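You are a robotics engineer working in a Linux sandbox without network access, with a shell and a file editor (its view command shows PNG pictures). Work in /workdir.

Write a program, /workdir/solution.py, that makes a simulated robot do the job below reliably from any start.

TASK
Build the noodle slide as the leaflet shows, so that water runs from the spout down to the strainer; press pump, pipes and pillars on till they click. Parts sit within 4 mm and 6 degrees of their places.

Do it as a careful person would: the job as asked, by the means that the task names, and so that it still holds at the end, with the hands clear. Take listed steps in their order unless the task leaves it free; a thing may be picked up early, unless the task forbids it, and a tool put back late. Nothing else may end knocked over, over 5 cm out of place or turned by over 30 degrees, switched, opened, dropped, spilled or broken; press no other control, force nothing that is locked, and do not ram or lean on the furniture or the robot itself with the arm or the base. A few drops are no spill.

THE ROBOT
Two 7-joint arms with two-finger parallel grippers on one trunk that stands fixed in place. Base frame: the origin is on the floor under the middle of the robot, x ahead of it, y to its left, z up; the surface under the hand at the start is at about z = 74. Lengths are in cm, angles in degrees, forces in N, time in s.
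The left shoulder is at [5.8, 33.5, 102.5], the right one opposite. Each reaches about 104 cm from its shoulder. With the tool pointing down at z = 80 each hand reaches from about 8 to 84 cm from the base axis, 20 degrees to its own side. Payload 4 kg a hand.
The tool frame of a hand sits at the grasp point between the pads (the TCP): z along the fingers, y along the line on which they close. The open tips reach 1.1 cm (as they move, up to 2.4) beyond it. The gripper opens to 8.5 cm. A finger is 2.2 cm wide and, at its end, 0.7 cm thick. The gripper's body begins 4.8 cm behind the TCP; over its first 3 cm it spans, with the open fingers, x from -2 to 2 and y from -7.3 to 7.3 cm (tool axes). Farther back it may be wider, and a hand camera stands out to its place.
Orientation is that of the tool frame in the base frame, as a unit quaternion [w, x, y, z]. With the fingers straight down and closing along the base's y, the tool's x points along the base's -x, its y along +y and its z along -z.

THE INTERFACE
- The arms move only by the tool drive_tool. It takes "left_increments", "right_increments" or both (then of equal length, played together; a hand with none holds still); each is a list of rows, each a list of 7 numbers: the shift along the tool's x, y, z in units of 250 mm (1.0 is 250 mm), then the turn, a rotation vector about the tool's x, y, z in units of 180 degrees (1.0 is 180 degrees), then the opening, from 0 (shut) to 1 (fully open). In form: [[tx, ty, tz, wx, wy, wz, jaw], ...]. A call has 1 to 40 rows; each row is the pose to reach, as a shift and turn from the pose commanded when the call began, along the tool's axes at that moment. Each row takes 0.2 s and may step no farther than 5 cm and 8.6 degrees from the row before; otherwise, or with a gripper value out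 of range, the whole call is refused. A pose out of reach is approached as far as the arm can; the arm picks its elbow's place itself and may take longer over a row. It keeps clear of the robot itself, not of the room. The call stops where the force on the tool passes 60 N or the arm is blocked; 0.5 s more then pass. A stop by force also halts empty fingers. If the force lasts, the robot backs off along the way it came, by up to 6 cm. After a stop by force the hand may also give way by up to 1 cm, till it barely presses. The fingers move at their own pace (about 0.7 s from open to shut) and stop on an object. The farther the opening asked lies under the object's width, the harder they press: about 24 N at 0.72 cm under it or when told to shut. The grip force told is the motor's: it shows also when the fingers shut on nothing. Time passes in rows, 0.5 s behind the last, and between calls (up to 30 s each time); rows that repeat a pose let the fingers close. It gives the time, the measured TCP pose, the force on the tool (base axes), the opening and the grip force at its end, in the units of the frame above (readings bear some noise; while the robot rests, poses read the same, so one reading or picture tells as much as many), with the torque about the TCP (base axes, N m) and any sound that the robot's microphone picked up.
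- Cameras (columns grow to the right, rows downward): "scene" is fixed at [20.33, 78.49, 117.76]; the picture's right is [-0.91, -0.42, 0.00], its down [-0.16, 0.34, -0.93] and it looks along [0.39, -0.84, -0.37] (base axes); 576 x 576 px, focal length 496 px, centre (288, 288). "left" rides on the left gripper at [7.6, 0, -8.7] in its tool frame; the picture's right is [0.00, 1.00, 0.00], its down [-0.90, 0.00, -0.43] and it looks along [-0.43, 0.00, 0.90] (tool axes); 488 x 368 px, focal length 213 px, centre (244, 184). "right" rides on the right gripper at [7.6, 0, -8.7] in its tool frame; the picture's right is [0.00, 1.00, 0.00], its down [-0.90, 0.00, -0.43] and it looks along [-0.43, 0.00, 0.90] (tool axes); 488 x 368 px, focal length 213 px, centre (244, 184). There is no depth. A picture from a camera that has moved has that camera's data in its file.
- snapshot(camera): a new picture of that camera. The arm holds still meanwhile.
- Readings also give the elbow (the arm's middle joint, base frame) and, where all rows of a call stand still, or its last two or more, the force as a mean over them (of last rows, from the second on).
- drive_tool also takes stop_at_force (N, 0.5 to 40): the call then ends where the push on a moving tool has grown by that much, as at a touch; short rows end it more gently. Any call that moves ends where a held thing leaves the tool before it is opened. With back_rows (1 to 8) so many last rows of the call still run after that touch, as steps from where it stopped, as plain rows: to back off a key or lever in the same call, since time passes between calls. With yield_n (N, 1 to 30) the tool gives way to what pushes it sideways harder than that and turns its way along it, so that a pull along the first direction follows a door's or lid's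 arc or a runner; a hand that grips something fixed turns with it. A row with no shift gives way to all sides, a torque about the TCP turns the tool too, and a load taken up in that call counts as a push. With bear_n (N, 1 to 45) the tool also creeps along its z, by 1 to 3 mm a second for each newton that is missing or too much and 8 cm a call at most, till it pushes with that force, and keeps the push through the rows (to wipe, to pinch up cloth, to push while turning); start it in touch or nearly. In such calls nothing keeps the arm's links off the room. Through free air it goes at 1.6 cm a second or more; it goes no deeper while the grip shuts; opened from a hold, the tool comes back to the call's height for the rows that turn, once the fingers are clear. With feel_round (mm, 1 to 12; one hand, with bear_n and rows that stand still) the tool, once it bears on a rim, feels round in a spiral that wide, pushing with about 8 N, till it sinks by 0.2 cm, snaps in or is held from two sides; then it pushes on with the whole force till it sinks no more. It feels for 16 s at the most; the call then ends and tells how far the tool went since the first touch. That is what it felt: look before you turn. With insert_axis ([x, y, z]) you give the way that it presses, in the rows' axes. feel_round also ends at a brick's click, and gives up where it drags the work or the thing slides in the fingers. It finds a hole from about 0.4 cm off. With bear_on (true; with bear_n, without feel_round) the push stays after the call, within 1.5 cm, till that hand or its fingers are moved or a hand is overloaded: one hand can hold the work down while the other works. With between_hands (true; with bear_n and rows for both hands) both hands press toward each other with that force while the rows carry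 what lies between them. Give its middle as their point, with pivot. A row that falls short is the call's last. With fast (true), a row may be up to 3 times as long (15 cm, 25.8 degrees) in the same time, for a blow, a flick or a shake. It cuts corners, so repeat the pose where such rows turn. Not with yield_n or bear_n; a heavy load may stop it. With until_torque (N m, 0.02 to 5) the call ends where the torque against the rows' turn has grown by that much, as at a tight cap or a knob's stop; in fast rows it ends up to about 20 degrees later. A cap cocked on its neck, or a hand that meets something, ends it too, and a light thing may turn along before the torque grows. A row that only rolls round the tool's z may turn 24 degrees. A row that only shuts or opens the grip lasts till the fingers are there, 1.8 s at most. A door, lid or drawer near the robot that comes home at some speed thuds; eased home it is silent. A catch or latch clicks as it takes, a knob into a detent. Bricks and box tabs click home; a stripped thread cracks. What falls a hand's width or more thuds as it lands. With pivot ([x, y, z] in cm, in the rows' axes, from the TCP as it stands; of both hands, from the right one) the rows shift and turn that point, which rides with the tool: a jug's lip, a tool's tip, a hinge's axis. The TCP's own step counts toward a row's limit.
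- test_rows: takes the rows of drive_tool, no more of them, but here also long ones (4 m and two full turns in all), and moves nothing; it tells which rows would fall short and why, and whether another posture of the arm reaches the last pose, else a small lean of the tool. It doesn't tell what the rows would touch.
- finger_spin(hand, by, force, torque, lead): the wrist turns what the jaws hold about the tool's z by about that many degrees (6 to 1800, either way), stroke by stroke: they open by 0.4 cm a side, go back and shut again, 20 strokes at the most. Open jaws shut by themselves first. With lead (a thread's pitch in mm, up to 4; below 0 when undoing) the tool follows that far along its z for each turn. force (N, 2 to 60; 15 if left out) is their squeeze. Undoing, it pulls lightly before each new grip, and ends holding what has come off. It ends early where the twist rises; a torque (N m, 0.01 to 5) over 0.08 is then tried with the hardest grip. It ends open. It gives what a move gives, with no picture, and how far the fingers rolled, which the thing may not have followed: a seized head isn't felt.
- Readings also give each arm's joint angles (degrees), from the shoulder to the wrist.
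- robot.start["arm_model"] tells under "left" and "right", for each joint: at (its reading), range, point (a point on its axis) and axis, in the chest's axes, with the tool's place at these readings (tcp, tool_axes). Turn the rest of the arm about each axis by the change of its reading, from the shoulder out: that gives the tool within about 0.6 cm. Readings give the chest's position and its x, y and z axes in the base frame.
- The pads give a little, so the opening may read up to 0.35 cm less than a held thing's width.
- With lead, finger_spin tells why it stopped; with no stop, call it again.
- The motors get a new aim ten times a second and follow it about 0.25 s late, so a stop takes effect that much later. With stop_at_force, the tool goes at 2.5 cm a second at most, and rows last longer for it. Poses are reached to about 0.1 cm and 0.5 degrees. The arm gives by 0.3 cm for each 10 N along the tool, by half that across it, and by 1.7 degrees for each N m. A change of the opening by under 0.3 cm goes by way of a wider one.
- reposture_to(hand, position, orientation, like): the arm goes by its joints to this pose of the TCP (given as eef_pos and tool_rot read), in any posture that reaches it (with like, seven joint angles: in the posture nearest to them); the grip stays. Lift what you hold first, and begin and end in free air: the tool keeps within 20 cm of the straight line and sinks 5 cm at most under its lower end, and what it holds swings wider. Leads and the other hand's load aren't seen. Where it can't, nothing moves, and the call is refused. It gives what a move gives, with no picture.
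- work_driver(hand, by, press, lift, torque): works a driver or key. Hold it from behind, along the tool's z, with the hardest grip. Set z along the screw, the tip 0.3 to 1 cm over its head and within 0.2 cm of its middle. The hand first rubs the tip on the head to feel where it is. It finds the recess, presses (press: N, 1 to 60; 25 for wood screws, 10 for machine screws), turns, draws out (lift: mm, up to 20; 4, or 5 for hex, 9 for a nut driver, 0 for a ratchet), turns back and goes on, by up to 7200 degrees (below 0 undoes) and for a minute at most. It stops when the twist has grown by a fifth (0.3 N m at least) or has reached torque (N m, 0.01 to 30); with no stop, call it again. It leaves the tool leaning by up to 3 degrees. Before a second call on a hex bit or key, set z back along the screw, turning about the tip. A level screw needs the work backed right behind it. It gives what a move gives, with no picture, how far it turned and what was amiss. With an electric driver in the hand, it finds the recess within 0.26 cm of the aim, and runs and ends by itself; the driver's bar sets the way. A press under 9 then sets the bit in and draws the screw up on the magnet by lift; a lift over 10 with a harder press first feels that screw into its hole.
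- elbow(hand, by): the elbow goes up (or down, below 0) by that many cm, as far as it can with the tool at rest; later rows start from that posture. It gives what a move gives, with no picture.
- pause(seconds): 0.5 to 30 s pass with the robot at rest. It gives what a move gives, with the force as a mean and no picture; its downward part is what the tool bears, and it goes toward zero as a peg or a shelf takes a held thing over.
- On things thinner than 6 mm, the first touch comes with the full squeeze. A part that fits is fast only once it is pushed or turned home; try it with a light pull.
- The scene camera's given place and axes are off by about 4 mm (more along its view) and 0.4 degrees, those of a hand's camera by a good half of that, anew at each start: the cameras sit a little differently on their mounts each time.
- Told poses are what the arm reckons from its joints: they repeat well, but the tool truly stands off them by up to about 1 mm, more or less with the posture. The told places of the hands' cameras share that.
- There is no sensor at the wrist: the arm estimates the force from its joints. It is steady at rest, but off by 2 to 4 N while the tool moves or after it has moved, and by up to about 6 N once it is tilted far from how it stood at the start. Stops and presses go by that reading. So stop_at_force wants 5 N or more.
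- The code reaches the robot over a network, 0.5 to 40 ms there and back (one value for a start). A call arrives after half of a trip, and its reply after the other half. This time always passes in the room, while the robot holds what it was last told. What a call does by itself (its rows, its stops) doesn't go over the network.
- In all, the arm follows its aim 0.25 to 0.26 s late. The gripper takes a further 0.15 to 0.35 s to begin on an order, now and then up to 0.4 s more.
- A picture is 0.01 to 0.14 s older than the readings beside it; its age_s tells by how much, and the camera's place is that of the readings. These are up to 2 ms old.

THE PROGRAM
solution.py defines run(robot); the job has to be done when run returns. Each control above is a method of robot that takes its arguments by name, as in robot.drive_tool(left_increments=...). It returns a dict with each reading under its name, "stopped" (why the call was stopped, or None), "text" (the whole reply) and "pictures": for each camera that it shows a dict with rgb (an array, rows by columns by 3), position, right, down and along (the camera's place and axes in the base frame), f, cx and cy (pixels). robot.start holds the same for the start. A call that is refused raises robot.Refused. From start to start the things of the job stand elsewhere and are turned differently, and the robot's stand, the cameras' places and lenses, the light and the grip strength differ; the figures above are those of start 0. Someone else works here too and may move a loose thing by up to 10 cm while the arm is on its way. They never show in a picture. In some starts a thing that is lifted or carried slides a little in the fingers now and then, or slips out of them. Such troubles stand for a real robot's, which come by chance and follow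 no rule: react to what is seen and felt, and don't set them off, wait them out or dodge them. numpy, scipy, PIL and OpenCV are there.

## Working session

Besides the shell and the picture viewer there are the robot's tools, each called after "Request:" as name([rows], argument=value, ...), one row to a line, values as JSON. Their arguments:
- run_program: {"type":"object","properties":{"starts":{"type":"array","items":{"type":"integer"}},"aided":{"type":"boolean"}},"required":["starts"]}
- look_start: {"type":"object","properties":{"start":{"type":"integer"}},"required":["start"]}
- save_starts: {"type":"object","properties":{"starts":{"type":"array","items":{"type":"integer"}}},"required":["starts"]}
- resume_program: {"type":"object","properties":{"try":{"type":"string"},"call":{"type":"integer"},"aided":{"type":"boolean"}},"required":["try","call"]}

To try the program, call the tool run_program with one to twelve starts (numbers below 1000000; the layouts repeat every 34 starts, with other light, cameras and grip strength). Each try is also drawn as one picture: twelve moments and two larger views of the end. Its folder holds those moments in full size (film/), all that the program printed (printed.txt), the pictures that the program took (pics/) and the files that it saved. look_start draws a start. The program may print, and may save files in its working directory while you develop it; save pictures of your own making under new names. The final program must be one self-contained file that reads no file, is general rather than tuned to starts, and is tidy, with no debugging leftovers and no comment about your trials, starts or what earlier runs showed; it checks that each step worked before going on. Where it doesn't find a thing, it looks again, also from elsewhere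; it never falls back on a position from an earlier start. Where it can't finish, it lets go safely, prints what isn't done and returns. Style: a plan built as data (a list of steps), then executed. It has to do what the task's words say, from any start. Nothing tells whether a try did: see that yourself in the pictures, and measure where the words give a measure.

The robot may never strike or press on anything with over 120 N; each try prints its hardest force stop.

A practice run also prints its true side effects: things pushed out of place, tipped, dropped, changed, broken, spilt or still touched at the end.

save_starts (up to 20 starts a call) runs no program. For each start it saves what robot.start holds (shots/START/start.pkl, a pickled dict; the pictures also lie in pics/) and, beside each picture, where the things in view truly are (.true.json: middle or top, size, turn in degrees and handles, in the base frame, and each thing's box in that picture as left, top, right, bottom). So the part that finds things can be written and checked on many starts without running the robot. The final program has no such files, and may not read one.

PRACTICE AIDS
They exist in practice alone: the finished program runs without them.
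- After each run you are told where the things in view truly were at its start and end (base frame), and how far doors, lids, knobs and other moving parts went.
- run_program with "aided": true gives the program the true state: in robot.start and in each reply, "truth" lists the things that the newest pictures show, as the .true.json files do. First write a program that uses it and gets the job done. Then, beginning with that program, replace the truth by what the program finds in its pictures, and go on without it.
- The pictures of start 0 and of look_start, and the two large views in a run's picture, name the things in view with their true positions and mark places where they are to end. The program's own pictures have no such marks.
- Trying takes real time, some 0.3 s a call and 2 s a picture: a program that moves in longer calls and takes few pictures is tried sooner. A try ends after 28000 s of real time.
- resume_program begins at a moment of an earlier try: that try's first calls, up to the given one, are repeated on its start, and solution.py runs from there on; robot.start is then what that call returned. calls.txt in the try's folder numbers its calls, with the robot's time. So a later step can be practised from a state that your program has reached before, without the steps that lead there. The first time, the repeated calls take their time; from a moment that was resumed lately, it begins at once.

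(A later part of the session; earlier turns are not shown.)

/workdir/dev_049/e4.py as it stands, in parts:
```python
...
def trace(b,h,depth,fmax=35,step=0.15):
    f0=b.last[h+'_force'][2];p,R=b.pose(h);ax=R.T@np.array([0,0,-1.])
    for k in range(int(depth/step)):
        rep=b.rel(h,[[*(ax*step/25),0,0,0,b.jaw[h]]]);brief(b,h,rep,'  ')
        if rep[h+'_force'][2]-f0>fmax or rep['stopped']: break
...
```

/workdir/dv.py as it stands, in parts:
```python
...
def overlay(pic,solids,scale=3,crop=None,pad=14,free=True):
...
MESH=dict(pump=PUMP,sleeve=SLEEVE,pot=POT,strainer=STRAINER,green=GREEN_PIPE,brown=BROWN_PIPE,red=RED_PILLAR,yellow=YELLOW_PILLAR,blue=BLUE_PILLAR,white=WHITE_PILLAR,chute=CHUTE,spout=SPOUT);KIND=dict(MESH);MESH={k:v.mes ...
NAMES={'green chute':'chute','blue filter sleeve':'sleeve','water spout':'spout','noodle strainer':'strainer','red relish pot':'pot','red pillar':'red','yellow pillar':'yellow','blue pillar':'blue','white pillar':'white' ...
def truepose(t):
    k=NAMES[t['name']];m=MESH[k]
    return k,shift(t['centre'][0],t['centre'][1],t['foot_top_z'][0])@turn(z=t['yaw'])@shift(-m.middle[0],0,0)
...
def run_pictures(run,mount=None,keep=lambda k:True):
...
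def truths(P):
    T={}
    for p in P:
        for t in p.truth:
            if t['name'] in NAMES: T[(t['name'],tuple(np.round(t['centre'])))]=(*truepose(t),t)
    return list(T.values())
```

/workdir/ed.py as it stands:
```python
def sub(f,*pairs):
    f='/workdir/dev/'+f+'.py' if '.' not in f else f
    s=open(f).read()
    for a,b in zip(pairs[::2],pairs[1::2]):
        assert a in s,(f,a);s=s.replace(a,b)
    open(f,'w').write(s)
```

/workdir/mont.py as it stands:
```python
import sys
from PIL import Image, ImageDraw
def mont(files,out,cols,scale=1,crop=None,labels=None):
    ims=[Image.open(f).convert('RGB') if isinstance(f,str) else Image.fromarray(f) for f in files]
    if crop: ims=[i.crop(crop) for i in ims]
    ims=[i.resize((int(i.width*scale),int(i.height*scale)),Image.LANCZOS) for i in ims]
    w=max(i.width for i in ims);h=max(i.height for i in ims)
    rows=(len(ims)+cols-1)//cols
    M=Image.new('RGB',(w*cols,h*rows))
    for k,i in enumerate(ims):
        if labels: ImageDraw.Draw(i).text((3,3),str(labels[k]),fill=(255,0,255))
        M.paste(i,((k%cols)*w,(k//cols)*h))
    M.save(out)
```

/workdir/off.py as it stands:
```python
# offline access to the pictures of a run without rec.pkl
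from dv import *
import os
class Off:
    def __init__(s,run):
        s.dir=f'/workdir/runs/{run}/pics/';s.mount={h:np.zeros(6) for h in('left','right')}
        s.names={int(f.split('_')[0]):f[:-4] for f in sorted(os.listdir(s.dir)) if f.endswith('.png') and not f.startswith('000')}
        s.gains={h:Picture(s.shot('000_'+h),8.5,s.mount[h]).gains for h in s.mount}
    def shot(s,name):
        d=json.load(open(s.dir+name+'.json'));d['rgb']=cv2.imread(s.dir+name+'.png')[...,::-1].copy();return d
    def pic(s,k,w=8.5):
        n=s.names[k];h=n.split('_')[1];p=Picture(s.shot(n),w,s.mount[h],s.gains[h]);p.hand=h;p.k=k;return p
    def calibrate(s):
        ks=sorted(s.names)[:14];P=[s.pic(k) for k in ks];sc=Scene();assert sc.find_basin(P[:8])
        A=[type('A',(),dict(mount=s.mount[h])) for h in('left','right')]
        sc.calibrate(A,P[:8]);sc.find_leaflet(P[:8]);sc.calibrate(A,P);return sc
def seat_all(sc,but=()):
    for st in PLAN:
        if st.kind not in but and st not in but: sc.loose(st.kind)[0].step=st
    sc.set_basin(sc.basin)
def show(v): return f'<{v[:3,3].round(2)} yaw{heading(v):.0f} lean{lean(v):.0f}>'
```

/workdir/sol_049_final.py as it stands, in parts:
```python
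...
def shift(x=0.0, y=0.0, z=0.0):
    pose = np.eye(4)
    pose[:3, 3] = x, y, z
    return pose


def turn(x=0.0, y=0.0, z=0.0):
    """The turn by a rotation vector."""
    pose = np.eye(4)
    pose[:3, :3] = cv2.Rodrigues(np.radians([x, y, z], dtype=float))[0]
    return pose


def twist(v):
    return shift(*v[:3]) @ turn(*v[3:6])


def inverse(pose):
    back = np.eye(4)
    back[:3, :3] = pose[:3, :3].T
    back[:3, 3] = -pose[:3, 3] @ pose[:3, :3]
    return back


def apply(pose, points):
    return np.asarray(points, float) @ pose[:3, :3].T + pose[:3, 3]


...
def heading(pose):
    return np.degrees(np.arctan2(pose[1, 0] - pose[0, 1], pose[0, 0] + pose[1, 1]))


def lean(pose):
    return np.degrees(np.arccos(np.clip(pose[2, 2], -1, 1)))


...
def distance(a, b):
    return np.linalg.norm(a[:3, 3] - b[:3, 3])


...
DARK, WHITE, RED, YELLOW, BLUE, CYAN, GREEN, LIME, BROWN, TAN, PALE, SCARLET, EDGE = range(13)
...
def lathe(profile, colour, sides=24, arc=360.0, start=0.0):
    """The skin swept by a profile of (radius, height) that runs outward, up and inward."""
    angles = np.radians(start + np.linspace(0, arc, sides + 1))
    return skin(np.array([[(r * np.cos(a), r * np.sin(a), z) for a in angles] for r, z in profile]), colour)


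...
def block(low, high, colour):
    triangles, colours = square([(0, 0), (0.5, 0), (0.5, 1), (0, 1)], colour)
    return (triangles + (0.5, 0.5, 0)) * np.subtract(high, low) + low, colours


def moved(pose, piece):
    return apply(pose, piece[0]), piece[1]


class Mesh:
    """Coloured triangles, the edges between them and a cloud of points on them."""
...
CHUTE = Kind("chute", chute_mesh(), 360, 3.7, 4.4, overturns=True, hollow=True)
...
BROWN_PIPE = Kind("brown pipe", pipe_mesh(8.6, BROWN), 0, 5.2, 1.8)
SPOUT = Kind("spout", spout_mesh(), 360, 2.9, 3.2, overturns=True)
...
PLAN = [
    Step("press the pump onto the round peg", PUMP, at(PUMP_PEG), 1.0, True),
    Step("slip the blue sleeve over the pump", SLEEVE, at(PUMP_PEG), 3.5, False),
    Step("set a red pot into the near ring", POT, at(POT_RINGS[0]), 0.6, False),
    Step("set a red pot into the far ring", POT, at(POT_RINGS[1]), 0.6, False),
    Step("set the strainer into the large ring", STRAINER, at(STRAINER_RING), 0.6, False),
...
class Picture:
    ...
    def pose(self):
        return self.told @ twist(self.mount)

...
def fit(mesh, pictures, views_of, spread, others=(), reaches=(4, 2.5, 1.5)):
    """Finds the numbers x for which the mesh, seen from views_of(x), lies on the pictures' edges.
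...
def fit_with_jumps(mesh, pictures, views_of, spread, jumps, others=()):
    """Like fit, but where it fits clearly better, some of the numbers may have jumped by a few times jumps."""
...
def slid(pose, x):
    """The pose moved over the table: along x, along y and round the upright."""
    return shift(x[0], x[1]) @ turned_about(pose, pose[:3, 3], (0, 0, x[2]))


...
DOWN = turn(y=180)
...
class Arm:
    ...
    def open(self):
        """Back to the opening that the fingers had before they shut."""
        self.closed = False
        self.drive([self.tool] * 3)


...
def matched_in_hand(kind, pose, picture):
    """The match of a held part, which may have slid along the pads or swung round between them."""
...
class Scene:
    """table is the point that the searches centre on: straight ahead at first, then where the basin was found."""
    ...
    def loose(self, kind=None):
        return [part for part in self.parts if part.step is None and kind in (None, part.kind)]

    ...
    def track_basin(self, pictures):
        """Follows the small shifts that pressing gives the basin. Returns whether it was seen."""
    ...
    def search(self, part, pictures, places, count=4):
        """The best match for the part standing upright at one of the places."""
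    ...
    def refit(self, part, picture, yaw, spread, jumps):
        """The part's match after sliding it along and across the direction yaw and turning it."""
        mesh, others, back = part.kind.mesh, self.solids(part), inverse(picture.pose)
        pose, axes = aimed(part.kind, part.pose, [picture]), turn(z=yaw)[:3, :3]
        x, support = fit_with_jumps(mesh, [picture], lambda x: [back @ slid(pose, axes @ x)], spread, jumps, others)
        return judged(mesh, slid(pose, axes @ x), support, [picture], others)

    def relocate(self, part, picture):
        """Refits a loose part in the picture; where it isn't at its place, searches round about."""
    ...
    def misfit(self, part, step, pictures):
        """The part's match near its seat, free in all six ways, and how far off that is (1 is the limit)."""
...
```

View /workdir/v/a.png

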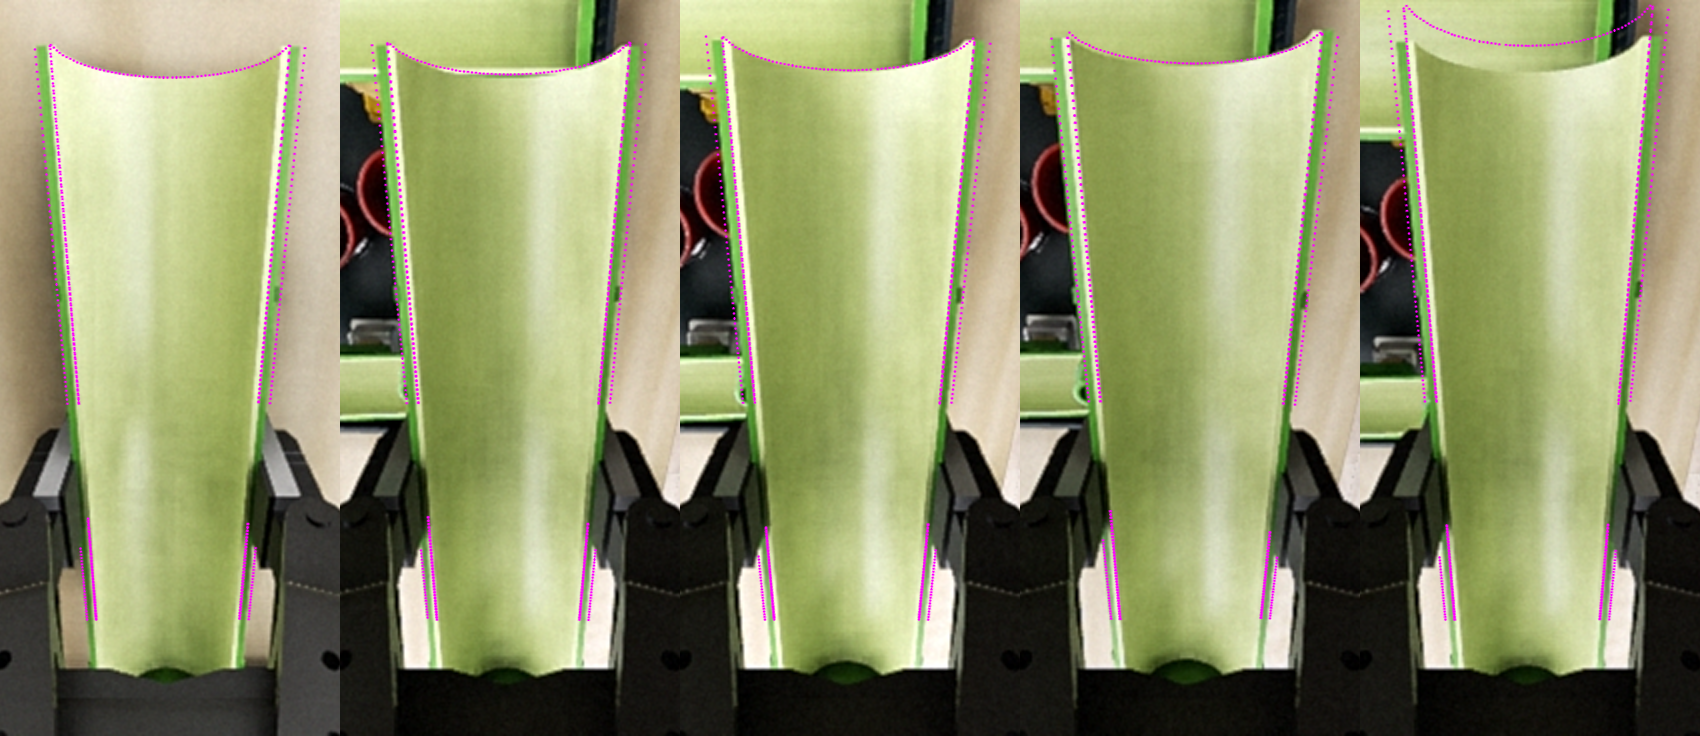

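```bash
cd /workdir; cat > t83.py <<'EOF'
from off import *
o=Off('049_start55');sc=o.calibrate();seat_all(sc,[PLAN[13],BROWN_PIPE,SPOUT])
part=sc.loose(CHUTE)[0];part.pose=shift(59.7,25.3,74)@turn(z=87)
p=o.pic(479,5.9);sc.relocate(part,p);print('relocate',show(part.pose))
p=o.pic(483,5.9);f=sc.refit(part,p,87,(0.2,0.2,3),(0.25,0.25,0));print('483',show(f.pose),f[:2])
p=o.pic(485,4.39);f=sc.refit(part,p,heading(p.tool@DOWN),(0.2,0.1,1),(0.35,0,0));print('485',show(f.pose),f[:2])
for d in np.arange(-2,2.1,.4):
    x,s=fit(CHUTE.mesh,[p],lambda x:[inverse(p.pose)@slid(part.pose@shift(d,0,0),x)],(0.05,0.05,1));print('%.1f:%.2f'%(d,s),end=' ')
print();b0=sc.basin.copy()
for k in (429,434,450,455,471,476,490,499,508):
    p=o.pic(k,4.39 if k in(429,450,471,490,499,508) else 5.9);ok=sc.track_basin([p]);print(k,ok,show(sc.basin),'tool',p.tool[:3,3].round(2))
EOF
python t83.py
```

```text
relocate <[59.66 25.33 74.  ] yaw87 lean0>
483 <[59.8  27.03 74.  ] yaw87 lean0> (np.float64(0.2969082861090644), np.float64(0.4573733465016942))
485 <[59.8  26.94 74.  ] yaw87 lean0> (np.float64(0.29361561661165936), np.float64(0.451038614508486))
-2.0:0.26 -1.6:0.30 -1.2:0.31 -0.8:0.31 -0.4:0.32 -0.0:0.40 0.4:0.36 0.8:0.39 1.2:0.44 1.6:0.45 2.0:0.46 
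429 True <[61.38 -3.03 74.  ] yaw-0 lean0> tool [63.08  5.61 85.18]
434 True <[61.39 -3.   74.  ] yaw-0 lean0> tool [63.18  5.43 88.77]
450 True <[61.35 -3.06 74.  ] yaw-0 lean0> tool [69.98 -4.54 89.23]
455 True <[61.42 -3.06 74.  ] yaw-1 lean0> tool [69.81 -1.79 92.19]
471 True <[61.44 -3.08 74.  ] yaw-0 lean0> tool [ 59.86 -11.55  93.04]
476 True <[61.5  -3.08 74.  ] yaw-0 lean0> tool [ 59.35 -11.67  96.6 ]
490 False <[61.5  -3.08 74.  ] yaw-0 lean0> tool [52.98  0.27 97.14]
499 False <[61.5  -3.08 74.  ] yaw-0 lean0> tool [5.281e+01 3.000e-02 9.710e+01]
508 False <[61.5  -3.08 74.  ] yaw-0 lean0> tool [5.282e+01 3.000e-02 9.702e+01]
```

```bash
cd /workdir; grep -H "pick ->  w4\.[34]" runs/0[234]*/trace.txt | python -c "
import sys,re
n=0
for l in sys.stdin:
    m=re.search(r'hold <\[\s*([-\d.e+]+)\s+([-\d.e+]+)\s+([-\d.e+]+)',l);n+=1
    if m and abs(float(m[1]))>.3: print(l.strip()[:150])
print(n)"
cat > t84.py <<'EOF'
from off import *
o=Off('049_start55');sc=o.calibrate();print({h:m.round(2) for h,m in o.mount.items()})
pose=shift(59.66,25.33,74)@turn(z=87)
for k,w in ((483,5.9),(485,4.39),(550,5.9),(552,4.39)):
  p=o.pic(k,w)
  if k>500: pose=shift(60.06,25.25,74)@turn(z=86.5)
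  for sz in (1e-3,0.05,0.1):
    row=[]
    for d in np.arange(-2,2.1,.4):
        x,s=fit(CHUTE.mesh,[p],lambda x:[inverse(p.pose)@shift(z=x[3])@slid(pose@shift(d,0,0),x[:3])],(0.1,0.1,1,sz));row.append('%.2f(%.2f)'%(s,x[3]))
    print(k,sz,*row)
EOF
python t84.py; sed -n 1,94p dev/p2_kit.py | grep -n -A28 "def chute_mesh"
```

```text
runs/020_start10/trace.txt:[640]     pick ->  w4.4 hold <[-0.41 -0.17 -0.06] yaw-0.2 lean0.2> 10s
runs/031_start83/trace.txt:[495]     pick ->  w4.41 hold <[ 2.21 -0.   -0.11] yaw0.3 lean0.3> 23s
runs/033_start108/trace.txt:[289]     pick ->  w4.4 hold <[ 1.76 -0.03 -0.01] yaw0.2 lean0.2> 16s
runs/033_start112/trace.txt:[349]     pick ->  w4.41 hold <[ 1.46  0.01 -0.05] yaw0.2 lean0.3> 23s
runs/037_start115/trace.txt:[669]     pick ->  w4.4 hold <[-1.5  -0.04  0.28] yaw0.4 lean0.2> 7s
runs/037_start115/trace.txt:[770]     pick ->  w4.4 hold <[-3.15  0.11  0.43] yaw-0.1 lean0.3> 21s
runs/040_start140/trace.txt:[1327]     pick ->  w4.39 hold <[ 0.93  0.   -0.05] yaw0.9 lean0.1> 25s
runs/043_start149/trace.txt:[480]     pick ->  w4.39 hold <[-0.96  0.03 -0.02] yaw-0.0 lean0.1> 10s
491
{'left': array([ 0.01,  0.1 ,  0.43,  0.19, -0.04, -0.01]), 'right': array([-0.06, -0.05, -0.07,  0.1 ,  0.14,  0.45])}
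483 0.001 0.28(0.00) 0.26(0.00) 0.29(0.00) 0.30(0.00) 0.31(0.00) 0.38(0.00) 0.36(0.00) 0.40(0.00) 0.45(0.00) 0.45(0.00) 0.46(0.00)
483 0.05 0.37(0.17) 0.42(0.20) 0.44(0.20) 0.44(0.18) 0.44(0.15) 0.48(0.13) 0.43(0.10) 0.43(0.09) 0.47(0.10) 0.49(0.11) 0.49(0.11)
483 0.1 0.45(0.29) 0.45(0.27) 0.45(0.25) 0.46(0.25) 0.46(0.25) 0.51(0.24) 0.46(0.23) 0.46(0.21) 0.49(0.18) 0.49(0.15) 0.49(0.13)
485 0.001 0.28(0.00) 0.30(0.00) 0.30(0.00) 0.30(0.00) 0.31(-0.00) 0.40(0.00) 0.37(0.00) 0.40(0.00) 0.45(0.00) 0.46(0.00) 0.46(-0.00)
485 0.05 0.32(0.11) 0.35(0.12) 0.41(0.16) 0.43(0.15) 0.43(0.13) 0.49(0.11) 0.41(0.09) 0.42(0.06) 0.46(0.05) 0.46(0.07) 0.48(0.09)
485 0.1 0.43(0.26) 0.43(0.24) 0.44(0.21) 0.43(0.19) 0.43(0.16) 0.49(0.16) 0.43(0.18) 0.44(0.18) 0.48(0.16) 0.48(0.14) 0.48(0.11)
550 0.001 0.24(0.00) 0.30(0.00) 0.31(0.00) 0.32(0.00) 0.34(0.00) 0.41(0.00) 0.40(0.00) 0.42(0.00) 0.46(0.00) 0.48(0.00) 0.48(-0.00)
550 0.05 0.40(0.18) 0.45(0.21) 0.45(0.19) 0.46(0.16) 0.46(0.14) 0.51(0.11) 0.45(0.09) 0.45(0.07) 0.47(0.07) 0.49(0.08) 0.50(0.10)
550 0.1 0.46(0.27) 0.46(0.24) 0.46(0.22) 0.46(0.21) 0.47(0.20) 0.51(0.19) 0.47(0.19) 0.46(0.18) 0.49(0.16) 0.50(0.14) 0.50(0.11)
552 0.001 0.29(0.00) 0.29(0.00) 0.30(0.00) 0.31(0.00) 0.33(0.00) 0.43(0.00) 0.38(0.00) 0.41(0.00) 0.45(0.00) 0.46(0.00) 0.46(0.00)
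552 0.05 0.33(0.13) 0.40(0.16) 0.42(0.16) 0.43(0.15) 0.43(0.12) 0.49(0.10) 0.42(0.08) 0.43(0.06) 0.46(0.05) 0.47(0.07) 0.48(0.07)
552 0.1 0.44(0.26) 0.44(0.23) 0.44(0.20) 0.44(0.18) 0.44(0.15) 0.49(0.14) 0.44(0.15) 0.44(0.13) 0.48(0.13) 0.48(0.11) 0.49(0.08)
36:def chute_mesh():
37-    """Water runs along +x; the socket stands at the origin."""
38-    back, wall, mouth, outer, inner = -9.11, -8.81, 9.14, 2.22, 1.97
39-    trough = [lathe([(0, back), (outer, back), (outer, mouth), (inner, mouth), (inner, wall), (0, wall)],
40-                    [GREEN, GREEN, LIME, LIME, GREEN], 12, 180, -90),
41-              block((0, -outer, back), (0.01, outer, wall), GREEN)]
42-    trough += [block((0, side, wall), (0.01, side + outer - inner, mouth), GREEN) for side in (-outer, inner)]
43-    return Mesh(*[moved(shift(z=4.1) @ turn(y=94.1), piece) for piece in trough],
44-                block((-1.95, -1.4, 0), (1.95, 1.4, 1.5), GREEN))
45-
46-
47-def spout_mesh():
48-    """The nozzle points along +x; the cap stands at the origin."""
49-    circle = [(0, 0.47 * np.cos(a), 0.47 * np.sin(a)) for a in np.linspace(0, 2 * np.pi, 13)]
50-    bend = [shift(5.0, 0, 1.6) @ turn(y=angle) @ shift(z=0.8) for angle in (0, 30, 60, 90)]
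51-    path = [bend[0] @ shift(-3.4), *bend, bend[-1] @ shift(0.9)]
52-    return Mesh(lathe([(0, 0), (1.61, 0), (1.61, 2.8), (1.3, 3.18), (0, 3.18)], GREEN),
53-                skin(np.array([apply(pose, circle) for pose in path]), PALE))
54-
55-
56-def mark_pieces():
57-    """The basin's coloured plates and pegs."""
58-    plates = [moved(shift(*POSTS[name], FLOOR), square([(1.94, 0), (0.68, 0), (0.68, PEG), (0, PEG)], colour))
59-              for name, colour in (("red", RED), ("yellow", YELLOW), ("blue", BLUE), ("white", WHITE))]
60-    return plates + [moved(shift(*PUMP_PEG, FLOOR), lathe([(0.61, 0), (0.61, PEG), (0, PEG)], WHITE, 16))]
61-
62-
63-def wall_pieces():
64-    x, y = 14.0, 14.8
```

```bash
cd /workdir; cat > t85.py <<'EOF'
# refit at the pick, with and without a free range
from dv import *
import re,collections
E=collections.defaultdict(list)
def refit2(mesh,pose,picture,yaw,spread,jumps,others,sz):
    back,axes=inverse(picture.pose),turn(z=yaw)[:3,:3]
    x,s=fit_with_jumps(mesh,[picture],lambda x:[shift(z=x[3])@back@slid(pose,axes@x[:3])],(*spread,sz),(*jumps,0),others)
    return slid(pose,axes@x[:3]),s,x[3]
for d in sorted(sum((glob.glob(f'runs/{p}*') for p in sys.argv[1:]),[])):
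    run=d[5:];tr=open(f'runs/{run}/trace.txt').read()
    calls=[int(c) for c in re.findall(r'\[(\d+)\]\s+pick -> ',tr)];loc=[int(c) for c in re.findall(r'\[(\d+)\]\s+relocate -> ',tr)]
    P,_=run_pictures(run,keep=lambda k:k in calls or k in loc)
    for p in P:
        aim=apply(p.tool,(0,0,0 if p.call in calls else 7.))
        c=[(np.linalg.norm(t['centre'][:2]-aim[:2]),t) for t in p.truth or [] if t['name'] in NAMES]
        if not c: continue
        dd,t=min(c,key=lambda v:v[0])
        if dd>3 or t['tilt']>1: continue
        k,pose=truepose(t);kind=KIND[k]
        if pose[2,3]>74.3: continue
        args=(heading(p.tool@DOWN),(0.2,0.1,4 if kind is SPOUT else 1),(0.35,0,0)) if p.call in calls else (heading(pose),(0.4,0.4,6),(0.5,0.3,0))
        r=[refit2(kind.mesh,pose,p,*args,[],sz) for sz in (1e-4,0.1)]
        e=[distance(a[0],pose) for a in r];E[k,p.call in calls].append(e+[r[0][1],r[1][1],abs(r[1][2])])
        if max(e)>.4: print(run,p.call,k,np.round(e,2),flush=True)
for k,v in sorted(E.items()):
    v=np.array(v);print(k,len(v),'median',np.median(v,0).round(3),'p95',np.percentile(v[:,:2],95,axis=0).round(2))
EOF
(timeout 500 python t85.py 033 031 > o1.txt 2>&1 &  timeout 500 python t85.py 044 043 > o2.txt 2>&1; wait); cat o1.txt o2.txt
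```

```text
031_start84 280 chute [0.04 0.75]
033_start105 316 chute [0.92 0.94]
033_start108 289 chute [1.95 0.04]
033_start112 349 chute [1.49 0.11]
('blue', False) 17 median [0.083 0.083 0.575 0.57  0.035] p95 [0.18 0.18]
('blue', True) 17 median [0.104 0.078 0.486 0.533 0.098] p95 [0.18 0.12]
('brown', False) 20 median [0.083 0.087 0.515 0.528 0.064] p95 [0.16 0.19]
('brown', True) 18 median [0.089 0.082 0.263 0.303 0.1  ] p95 [0.15 0.15]
('chute', False) 118 median [0.093 0.109 0.562 0.586 0.132] p95 [0.16 0.23]
('chute', True) 85 median [0.084 0.105 0.465 0.495 0.099] p95 [0.27 0.21]
('green', False) 18 median [0.07  0.067 0.542 0.561 0.073] p95 [0.16 0.16]
('green', True) 18 median [0.068 0.066 0.418 0.462 0.119] p95 [0.11 0.11]
('pot', False) 37 median [0.072 0.073 0.547 0.575 0.105] p95 [0.15 0.14]
('pot', True) 37 median [0.078 0.09  0.528 0.576 0.091] p95 [0.15 0.16]
('pump', False) 18 median [0.078 0.078 0.388 0.387 0.031] p95 [0.13 0.13]
('pump', True) 18 median [0.07  0.064 0.294 0.303 0.027] p95 [0.19 0.19]
('red', False) 19 median [0.087 0.087 0.609 0.617 0.041] p95 [0.17 0.17]
('red', True) 18 median [0.106 0.089 0.543 0.601 0.085] p95 [0.18 0.2 ]
('sleeve', False) 18 median [0.05  0.05  0.53  0.556 0.093] p95 [0.12 0.12]
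('sleeve', True) 18 median [0.059 0.072 0.313 0.372 0.125] p95 [0.12 0.14]
('spout', False) 16 median [0.062 0.063 0.586 0.585 0.035] p95 [0.16 0.16]
('spout', True) 12 median [0.061 0.062 0.539 0.544 0.023] p95 [0.18 0.17]
('strainer', False) 18 median [0.087 0.087 0.501 0.51  0.057] p95 [0.17 0.16]
('strainer', True) 18 median [0.065 0.069 0.33  0.333 0.027] p95 [0.16 0.16]
('white', False) 19 median [0.076 0.079 0.61  0.602 0.016] p95 [0.17 0.17]
('white', True) 18 median [0.086 0.091 0.467 0.499 0.111] p95 [0.19 0.16]
('yellow', False) 18 median [0.093 0.092 0.561 0.562 0.03 ] p95 [0.18 0.18]
('yellow', True) 18 median [0.118 0.091 0.523 0.556 0.097] p95 [0.21 0.18]
043_start149 276 white [1.28 1.29]
044_start152 48 pump [0.51 0.51]
044_start152 288 chute [0.13 1.17]
044_start174 48 pump [0.81 0.81]
('blue', False) 20 median [0.105 0.104 0.648 0.656 0.022] p95 [0.24 0.24]
('blue', True) 20 median [0.151 0.098 0.525 0.58  0.101] p95 [0.26 0.22]
('brown', False) 19 median [0.062 0.063 0.51  0.516 0.058] p95 [0.19 0.18]
('brown', True) 19 median [0.096 0.092 0.274 0.316 0.102] p95 [0.15 0.19]
('chute', False) 85 median [0.071 0.112 0.54  0.588 0.16 ] p95 [0.16 0.24]
('chute', True) 79 median [0.076 0.107 0.468 0.493 0.11 ] p95 [0.13 0.19]
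('green', False) 20 median [0.114 0.107 0.544 0.542 0.072] p95 [0.17 0.17]
('green', True) 20 median [0.104 0.076 0.406 0.46  0.108] p95 [0.18 0.18]
('pot', False) 37 median [0.07  0.071 0.556 0.564 0.092] p95 [0.16 0.15]
('pot', True) 37 median [0.074 0.068 0.544 0.575 0.078] p95 [0.14 0.13]
('pump', False) 21 median [0.106 0.106 0.398 0.395 0.029] p95 [0.51 0.51]
('pump', True) 18 median [0.107 0.112 0.29  0.298 0.04 ] p95 [0.18 0.18]
('red', False) 20 median [0.085 0.084 0.63  0.636 0.027] p95 [0.18 0.18]
('red', True) 19 median [0.124 0.099 0.554 0.593 0.083] p95 [0.21 0.17]
('sleeve', False) 19 median [0.085 0.086 0.509 0.534 0.083] p95 [0.18 0.18]
('sleeve', True) 19 median [0.06  0.062 0.298 0.356 0.14 ] p95 [0.15 0.16]
('spout', False) 22 median [0.061 0.063 0.59  0.589 0.036] p95 [0.14 0.14]
('spout', True) 21 median [0.058 0.056 0.53  0.524 0.023] p95 [0.12 0.11]
('strainer', False) 19 median [0.069 0.066 0.466 0.475 0.065] p95 [0.18 0.17]
('strainer', True) 19 median [0.1   0.092 0.338 0.336 0.039] p95 [0.19 0.2 ]
('white', False) 23 median [0.111 0.11  0.561 0.554 0.018] p95 [0.29 0.29]
('white', True) 20 median [0.136 0.126 0.413 0.418 0.058] p95 [0.2  0.19]
('yellow', False) 19 median [0.096 0.096 0.568 0.57  0.015] p95 [0.14 0.14]
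('yellow', True) 19 median [0.135 0.098 0.53  0.584 0.08 ] p95 [0.21 0.19]
```

```bash
cd /workdir; cat > t86.py <<'EOF'
# chute: signed range error, and support against the mesh's numbers
from dv import *
import re,collections,os
def mk(z=4.1,outer=2.22,inner=1.97,mouth=9.14,back=-9.11,slope=94.1):
    wall=back+.3
    trough=[lathe([(0,back),(outer,back),(outer,mouth),(inner,mouth),(inner,wall),(0,wall)],[GREEN,GREEN,LIME,LIME,GREEN],12,180,-90),block((0,-outer,back),(0.01,outer,wall),GREEN)]
    trough+=[block((0,side,wall),(0.01,side+outer-inner,mouth),GREEN) for side in (-outer,inner)]
    return Mesh(*[moved(shift(z=z)@turn(y=slope),piece) for piece in trough],block((-1.95,-1.4,0),(1.95,1.4,1.5),GREEN))
S=[]
for d in sorted(sum((glob.glob(f'runs/{p}*') for p in sys.argv[1:]),[])):
    run=d[5:];tr=open(f'runs/{run}/trace.txt').read()
    calls=[int(c) for c in re.findall(r'\[(\d+)\]\s+pick ->  w4\.[34]',tr)][:3];loc=[int(c) for c in re.findall(r'\[(\d+)\]\s+relocate ->\s+chute',tr)][:3]
    P,_=run_pictures(run,keep=lambda k:k in calls or k in loc)
    for p in P:
        aim=apply(p.tool,(0,0,0 if p.call in calls else 7.))
        c=[(np.linalg.norm(t['centre'][:2]-aim[:2]),t) for t in p.truth or [] if t['name']=='green chute']
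        if not c: continue
        dd,t=min(c,key=lambda v:v[0]);k,pose=truepose(t)
        if dd>3 or t['tilt']>1 or pose[2,3]>74.3: continue
        S.append((p,pose,p.call in calls))
print(len(S));pick=np.array([s[2] for s in S])
def ev(**kw):
    m=mk(**kw);R=[]
    for p,pose,_ in S:
        back=inverse(p.pose);x,s=fit(m,[p],lambda x:[back@slid(pose,x)],(.2,.2,1))
        y,t=fit(m,[p],lambda x:[shift(z=x[3])@back@slid(pose,x[:3])],(.2,.2,1,.1));R.append((s,t,y[3],(inverse(pose)@slid(pose,x))[0,3]*np.sign((back@pose)[1,0])))
    R=np.array(R);print(kw,'pick',R[pick].mean(0).round(3),'far',R[~pick].mean(0).round(3),flush=True)
ev()
for kw in (dict(z=4.0),dict(z=4.2),dict(z=4.3),dict(outer=2.19),dict(outer=2.25),dict(inner=1.94),dict(inner=2.0),dict(inner=2.03),dict(outer=2.2,inner=2.0),dict(slope=93.6),dict(slope=94.6),dict(mouth=9.04,back=-9.01)): ev(**kw)
EOF
time python t86.py 044 033
```

```text
114
{} pick [ 0.446  0.476 -0.122  0.027] far [ 0.55   0.585 -0.179  0.026]
{'z': 4.0} pick [ 0.4    0.474 -0.205  0.01 ] far [ 0.522  0.581 -0.247  0.048]
{'z': 4.2} pick [ 0.465  0.471 -0.047  0.034] far [ 0.573  0.588 -0.115  0.015]
{'z': 4.3} pick [0.447 0.45  0.018 0.032] far [ 0.581  0.589 -0.05   0.014]
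{'outer': 2.19} pick [ 0.456  0.541 -0.189  0.026] far [ 0.531  0.609 -0.301  0.026]
{'outer': 2.25} pick [ 0.448  0.463 -0.06   0.027] far [ 0.546  0.553 -0.088  0.027]
{'inner': 1.94} pick [ 0.42   0.472 -0.123  0.03 ] far [ 0.526  0.532 -0.143  0.027]
{'inner': 2.0} pick [ 0.515  0.546 -0.079  0.024] far [ 0.61   0.643 -0.147  0.025]
{'inner': 2.03} pick [ 0.594  0.606 -0.001  0.021] far [ 0.648  0.66  -0.07   0.025]
{'outer': 2.2, 'inner': 2.0} pick [ 0.516  0.593 -0.106  0.024] far [ 0.591  0.646 -0.206  0.025]
{'slope': 93.6} pick [ 0.429  0.468 -0.141  0.022] far [ 0.546  0.582 -0.194  0.042]
{'slope': 94.6} pick [ 0.441  0.467 -0.112  0.02 ] far [ 0.548  0.586 -0.175  0.011]
{'mouth': 9.04, 'back': -9.01} pick [ 0.428  0.461 -0.129 -0.046] far [ 0.533  0.604 -0.242 -0.005]
real	0m53.065s
user	0m51.048s
sys	0m1.909s
```

```bash
cd /workdir; python - <<'EOF'
s=open('t86.py').read()
s=s[:s.index('ev()\n')]+'''
for z in (4.1,4.17,4.25):
  for outer in (2.18,2.2,2.22):
    for inner in (2.0,2.03,2.06): ev(z=z,outer=outer,inner=inner)
'''
open('t87.py','w').write(s)
EOF
time python t87.py 044 033
```

```text
114
{'z': 4.1, 'outer': 2.18, 'inner': 2.0} pick [ 0.495  0.618 -0.141  0.024] far [ 0.562  0.637 -0.26   0.025]
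{'z': 4.1, 'outer': 2.18, 'inner': 2.03} pick [ 0.547  0.591 -0.062  0.021] far [ 0.599  0.627 -0.126  0.024]
{'z': 4.1, 'outer': 2.18, 'inner': 2.06} pick [0.5   0.506 0.023 0.019] far [ 0.572  0.575 -0.067  0.024]
{'z': 4.1, 'outer': 2.2, 'inner': 2.0} pick [ 0.516  0.593 -0.106  0.024] far [ 0.591  0.646 -0.206  0.025]
{'z': 4.1, 'outer': 2.2, 'inner': 2.03} pick [ 0.587  0.615 -0.037  0.021] far [ 0.63   0.649 -0.105  0.024]
{'z': 4.1, 'outer': 2.2, 'inner': 2.06} pick [0.54  0.556 0.05  0.018] far [ 0.606  0.608 -0.032  0.024]
{'z': 4.1, 'outer': 2.22, 'inner': 2.0} pick [ 0.515  0.546 -0.079  0.024] far [ 0.61   0.643 -0.147  0.025]
{'z': 4.1, 'outer': 2.22, 'inner': 2.03} pick [ 0.594  0.606 -0.001  0.021] far [ 0.648  0.66  -0.07   0.025]
{'z': 4.1, 'outer': 2.22, 'inner': 2.06} pick [0.551 0.595 0.064 0.018] far [0.625 0.628 0.016 0.024]
{'z': 4.17, 'outer': 2.18, 'inner': 2.0} pick [ 0.563  0.613 -0.066  0.027] far [ 0.595  0.639 -0.2    0.018]
{'z': 4.17, 'outer': 2.18, 'inner': 2.03} pick [0.576 0.586 0.012 0.024] far [ 0.617  0.627 -0.064  0.018]
{'z': 4.17, 'outer': 2.18, 'inner': 2.06} pick [0.472 0.499 0.079 0.021] far [ 0.573  0.575 -0.014  0.018]
{'z': 4.17, 'outer': 2.2, 'inner': 2.0} pick [ 0.572  0.588 -0.032  0.027] far [ 0.619  0.647 -0.145  0.019]
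{'z': 4.17, 'outer': 2.2, 'inner': 2.03} pick [0.584 0.606 0.035 0.023] far [ 0.642  0.65  -0.039  0.018]
{'z': 4.17, 'outer': 2.2, 'inner': 2.06} pick [0.486 0.551 0.114 0.021] far [0.602 0.607 0.026 0.019]
{'z': 4.17, 'outer': 2.22, 'inner': 2.0} pick [ 0.536  0.541 -0.012  0.027] far [ 0.631  0.643 -0.086  0.019]
{'z': 4.17, 'outer': 2.22, 'inner': 2.03} pick [0.553 0.6   0.066 0.024] far [ 0.654  0.661 -0.001  0.019]
{'z': 4.17, 'outer': 2.22, 'inner': 2.06} pick [0.472 0.59  0.139 0.021] far [0.612 0.627 0.078 0.02 ]
{'z': 4.25, 'outer': 2.18, 'inner': 2.0} pick [0.584 0.601 0.02  0.029] far [ 0.618  0.639 -0.131  0.013]
{'z': 4.25, 'outer': 2.18, 'inner': 2.03} pick [0.512 0.575 0.09  0.026] far [0.619 0.626 0.004 0.015]
{'z': 4.25, 'outer': 2.18, 'inner': 2.06} pick [0.424 0.489 0.156 0.027] far [0.565 0.573 0.052 0.015]
{'z': 4.25, 'outer': 2.2, 'inner': 2.0} pick [0.547 0.574 0.043 0.028] far [ 0.635  0.647 -0.074  0.013]
{'z': 4.25, 'outer': 2.2, 'inner': 2.03} pick [0.486 0.596 0.117 0.027] far [0.637 0.648 0.037 0.016]
{'z': 4.25, 'outer': 2.2, 'inner': 2.06} pick [0.435 0.542 0.19  0.026] far [0.583 0.605 0.092 0.016]
{'z': 4.25, 'outer': 2.22, 'inner': 2.0} pick [0.499 0.525 0.053 0.029] far [ 0.635  0.643 -0.015  0.014]
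{'z': 4.25, 'outer': 2.22, 'inner': 2.03} pick [0.456 0.59  0.151 0.027] far [0.636 0.658 0.076 0.017]
{'z': 4.25, 'outer': 2.22, 'inner': 2.06} pick [0.445 0.578 0.206 0.026] far [0.583 0.624 0.146 0.017]
real	1m39.115s
user	1m34.712s
sys	0m2.055s
```

```bash
cd /workdir; python - <<'EOF'
from ed import *
sub('p2_kit','9.14, 2.22, 1.97','9.14, 2.22, 2.03')
EOF
python t83.py | head -4; sed -i 's/if pose\[2,3\]>74.3: continue/if pose[2,3]>74.3 or k!="chute": continue/' t85.py
(timeout 500 python t85.py 033 031 037 > o1.txt 2>&1 &  timeout 500 python t85.py 044 043 040 > o2.txt 2>&1; wait); cat o1.txt o2.txt
```

```text
relocate <[59.66 25.34 74.  ] yaw87 lean0>
483 <[59.67 25.34 74.  ] yaw87 lean0> (np.float64(0.5208030095251769), np.float64(0.7170255905843318))
485 <[59.68 25.34 74.  ] yaw87 lean0> (np.float64(0.5057191119217687), np.float64(0.7087364576516781))
-2.0:0.45 -1.6:0.51 -1.2:0.56 -0.8:0.62 -0.4:0.65 -0.0:0.71 0.4:0.62 0.8:0.59 1.2:0.57 1.6:0.52 2.0:0.47 
031_start81 267 chute [0.03 1.04]
```

```bash
cd /workdir; ps aux --sort=-%cpu | head -4 | cut -c1-150; free -m | head -2; export OMP_NUM_THREADS=1 OPENBLAS_NUM_THREADS=1; time timeout 200 python t85.py 033_start105 033_start108 033_start112 031_start83 031_start84 044_start152 043_start149
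```

```text
USER       PID %CPU %MEM    VSZ   RSS TTY      STAT START   TIME COMMAND
root        50  1.4  0.0      0     0 ?        S    Dec23  17:43 [kswapd0]
root         1  0.4  0.3  67300 14532 ?        S<Ll Dec23   5:09 /process_api --firecracker-init --addr 0.0.0.0:2024 --max-ws-buffer-size 32768 --bloc
               total        used        free      shared  buff/cache   available
Mem:            3984         300        3771          13          72        3684
031_start84 280 chute [0.03 0.82]
033_start105 316 chute [0.06 0.87]
033_start112 290 chute [0.09 0.65]
033_start112 432 chute [0.4  0.41]
043_start149 440 chute [0.81 0.08]
043_start149 480 chute [0.1  0.79]
('chute', False) 44 median [0.084 0.098 0.644 0.66  0.058] p95 [0.17 0.19]
('chute', True) 34 median [0.076 0.08  0.606 0.619 0.038] p95 [0.24 0.8 ]
real	0m30.747s
user	0m29.441s
sys	0m1.247s
```

```bash
cd /workdir; export OMP_NUM_THREADS=1 OPENBLAS_NUM_THREADS=1; cat > t88.py <<'EOF'
# chutes: hold at the hover and misfit after release, against truth
from dv import *
import re
H=[];M=[]
for d in sorted(sum((glob.glob(f'runs/{p}*') for p in sys.argv[1:]),[])):
    run=d[5:];tr=open(f'runs/{run}/trace.txt').read()
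    holds=[int(c) for c in re.findall(r'\[(\d+)\]\s+check_hold',tr)];rel=[int(c) for c in re.findall(r'\[(\d+)\]\s+fit_part',tr)]
    P,_=run_pictures(run,keep=lambda k:k in holds or k in rel)
    for p in P:
        aim=apply(p.tool,(0,0,0 if p.call in holds else 7.))
        c=[(np.linalg.norm(t['centre']-aim),t) for t in p.truth or [] if t['name'] in NAMES]
        if not c: continue
        dd,t=min(c,key=lambda v:v[0]);k,pose=truepose(t)
        if k!='chute' or dd>5 or t['tilt']>2: continue
        if p.call in holds:
            m=matched_in_hand(CHUTE,pose,p);H.append((m.quality,m.edges,np.linalg.norm((m.pose-pose)[:2,3]),abs((m.pose-pose)[2,3]),lean(m.pose)))
        else:
            others=[(MESH[k],q) for k,q,u in truths([p]) if u is not t];st=PLAN[10]
            sc=Scene();sc.basin=pose@inverse(st.place);sc.solids=lambda without=None:others
            part=sc.loose(CHUTE)[0];part.pose=pose;f,m=sc.misfit(part,st,[p]);M.append((f.quality,f.edges,m))
for n,v in (('hold q e dxy dz lean',H),('misfit q e m',M)):
    v=np.array(v);print(n,len(v),'min',v.min(0).round(2),'median',np.median(v,0).round(2),'max',v.max(0).round(2))
EOF
time timeout 400 python t88.py 044_start15 044_start170 044_start171 044_start172
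```

```text
hold q e dxy dz lean 36 min [0.33 0.48 0.01 0.   0.01] median [0.45 0.64 0.05 0.03 0.27] max [0.52 0.73 1.08 0.23 1.07]
misfit q e m 36 min [0.3  0.39 0.09] median [0.48 0.63 0.18] max [0.54 0.7  0.51]
real	1m44.839s
user	1m44.075s
sys	0m0.828s
```

```bash
cd /workdir; export OMP_NUM_THREADS=1 OPENBLAS_NUM_THREADS=1; cat > t89.py <<'EOF'
# chutes in hand: near fit against truth, both walls
from dv import *
import re,pickle,os
exec(open('t86.py').read().split('S=[]')[0].split('import re,collections,os')[1])
meshes=[mk(),mk(inner=2.03)];R=[];keep=[]
for d in sorted(sum((glob.glob(f'runs/{p}*') for p in sys.argv[1:]),[])):
    run=d[5:];tr=open(f'runs/{run}/trace.txt').read()
    holds=[int(c) for c in re.findall(r'\[(\d+)\]\s+check_hold',tr)]
    P,_=run_pictures(run,keep=lambda k:k in holds)
    for p in P:
        c=[(np.linalg.norm(t['centre']-p.tool[:3,3]),t) for t in p.truth or [] if t['name'] in NAMES]
        if not c: continue
        dd,t=min(c,key=lambda v:v[0]);k,pose=truepose(t)
        if k!='chute' or dd>5 or t['tilt']>2: continue
        view,hold=inverse(p.pose)@p.tool,inverse(p.tool)@pose;r=[]
        for m in meshes:
            x,s=fit_with_jumps(m,[p],lambda x:[view@twist(x)@hold],(0.08,0.03,0.04,0.2,0.5,0.5),(0.35,0,0.35,0,4,0));r+=[x[0],x[2],x[4],s]
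        R.append(r)
        if max(abs(r[0]),abs(r[4]))>.3:
            print(run,p.call,np.round(r,2),flush=True);keep.append(overlay(p,[(meshes[1],pose)],2,(160,0,330,368),free=False))
            print('   ',*['%.2f'%fit(meshes[1],[p],lambda x:[view@twist(x)@shift(dx)@hold],(0.08,0.03,0.04,0.2,0.5,0.5))[1] for dx in np.arange(-1.6,1.7,.4)])
R=np.array(R);print(len(R),np.percentile(np.abs(R),90,axis=0).round(2))
if keep: cv2.imwrite('v/a.png',np.hstack(keep[:5])[...,::-1])
EOF
time timeout 400 python t89.py 044 033
```

```text
044_start151 259 [-0.08 -0.14  0.8   0.43  0.5  -0.12  0.74  0.65]
    0.38 0.54 0.43 0.46 0.58 0.63 0.69 0.68 0.68
044_start153 283 [ 0.17 -0.1   1.22  0.43  1.03 -0.07  0.68  0.63]
    0.32 0.47 0.37 0.44 0.45 0.41 0.59 0.62 0.42
044_start153 303 [ 0.07 -0.35  0.9   0.44  0.46 -0.16  0.79  0.57]
    0.33 0.35 0.36 0.42 0.42 0.56 0.60 0.58 0.58
044_start153 323 [-0.02  0.04  0.02  0.45 -0.43 -0.01  0.37  0.62]
    0.47 0.25 0.25 0.23 0.18 0.20 0.19 0.20 0.20
044_start154 274 [-0.09 -0.02  0.3   0.38  0.53  0.03  0.17  0.58]
    0.20 0.28 0.28 0.39 0.52 0.54 0.58 0.57 0.45
044_start175 249 [-0.05 -0.11  0.65  0.4   0.8  -0.11  0.43  0.65]
    0.34 0.49 0.38 0.41 0.53 0.54 0.61 0.64 0.63
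92 [0.1  0.29 0.78 0.52 0.12 0.09 0.58 0.7 ]
real	0m57.047s
user	0m56.304s
sys	0m0.813s
```

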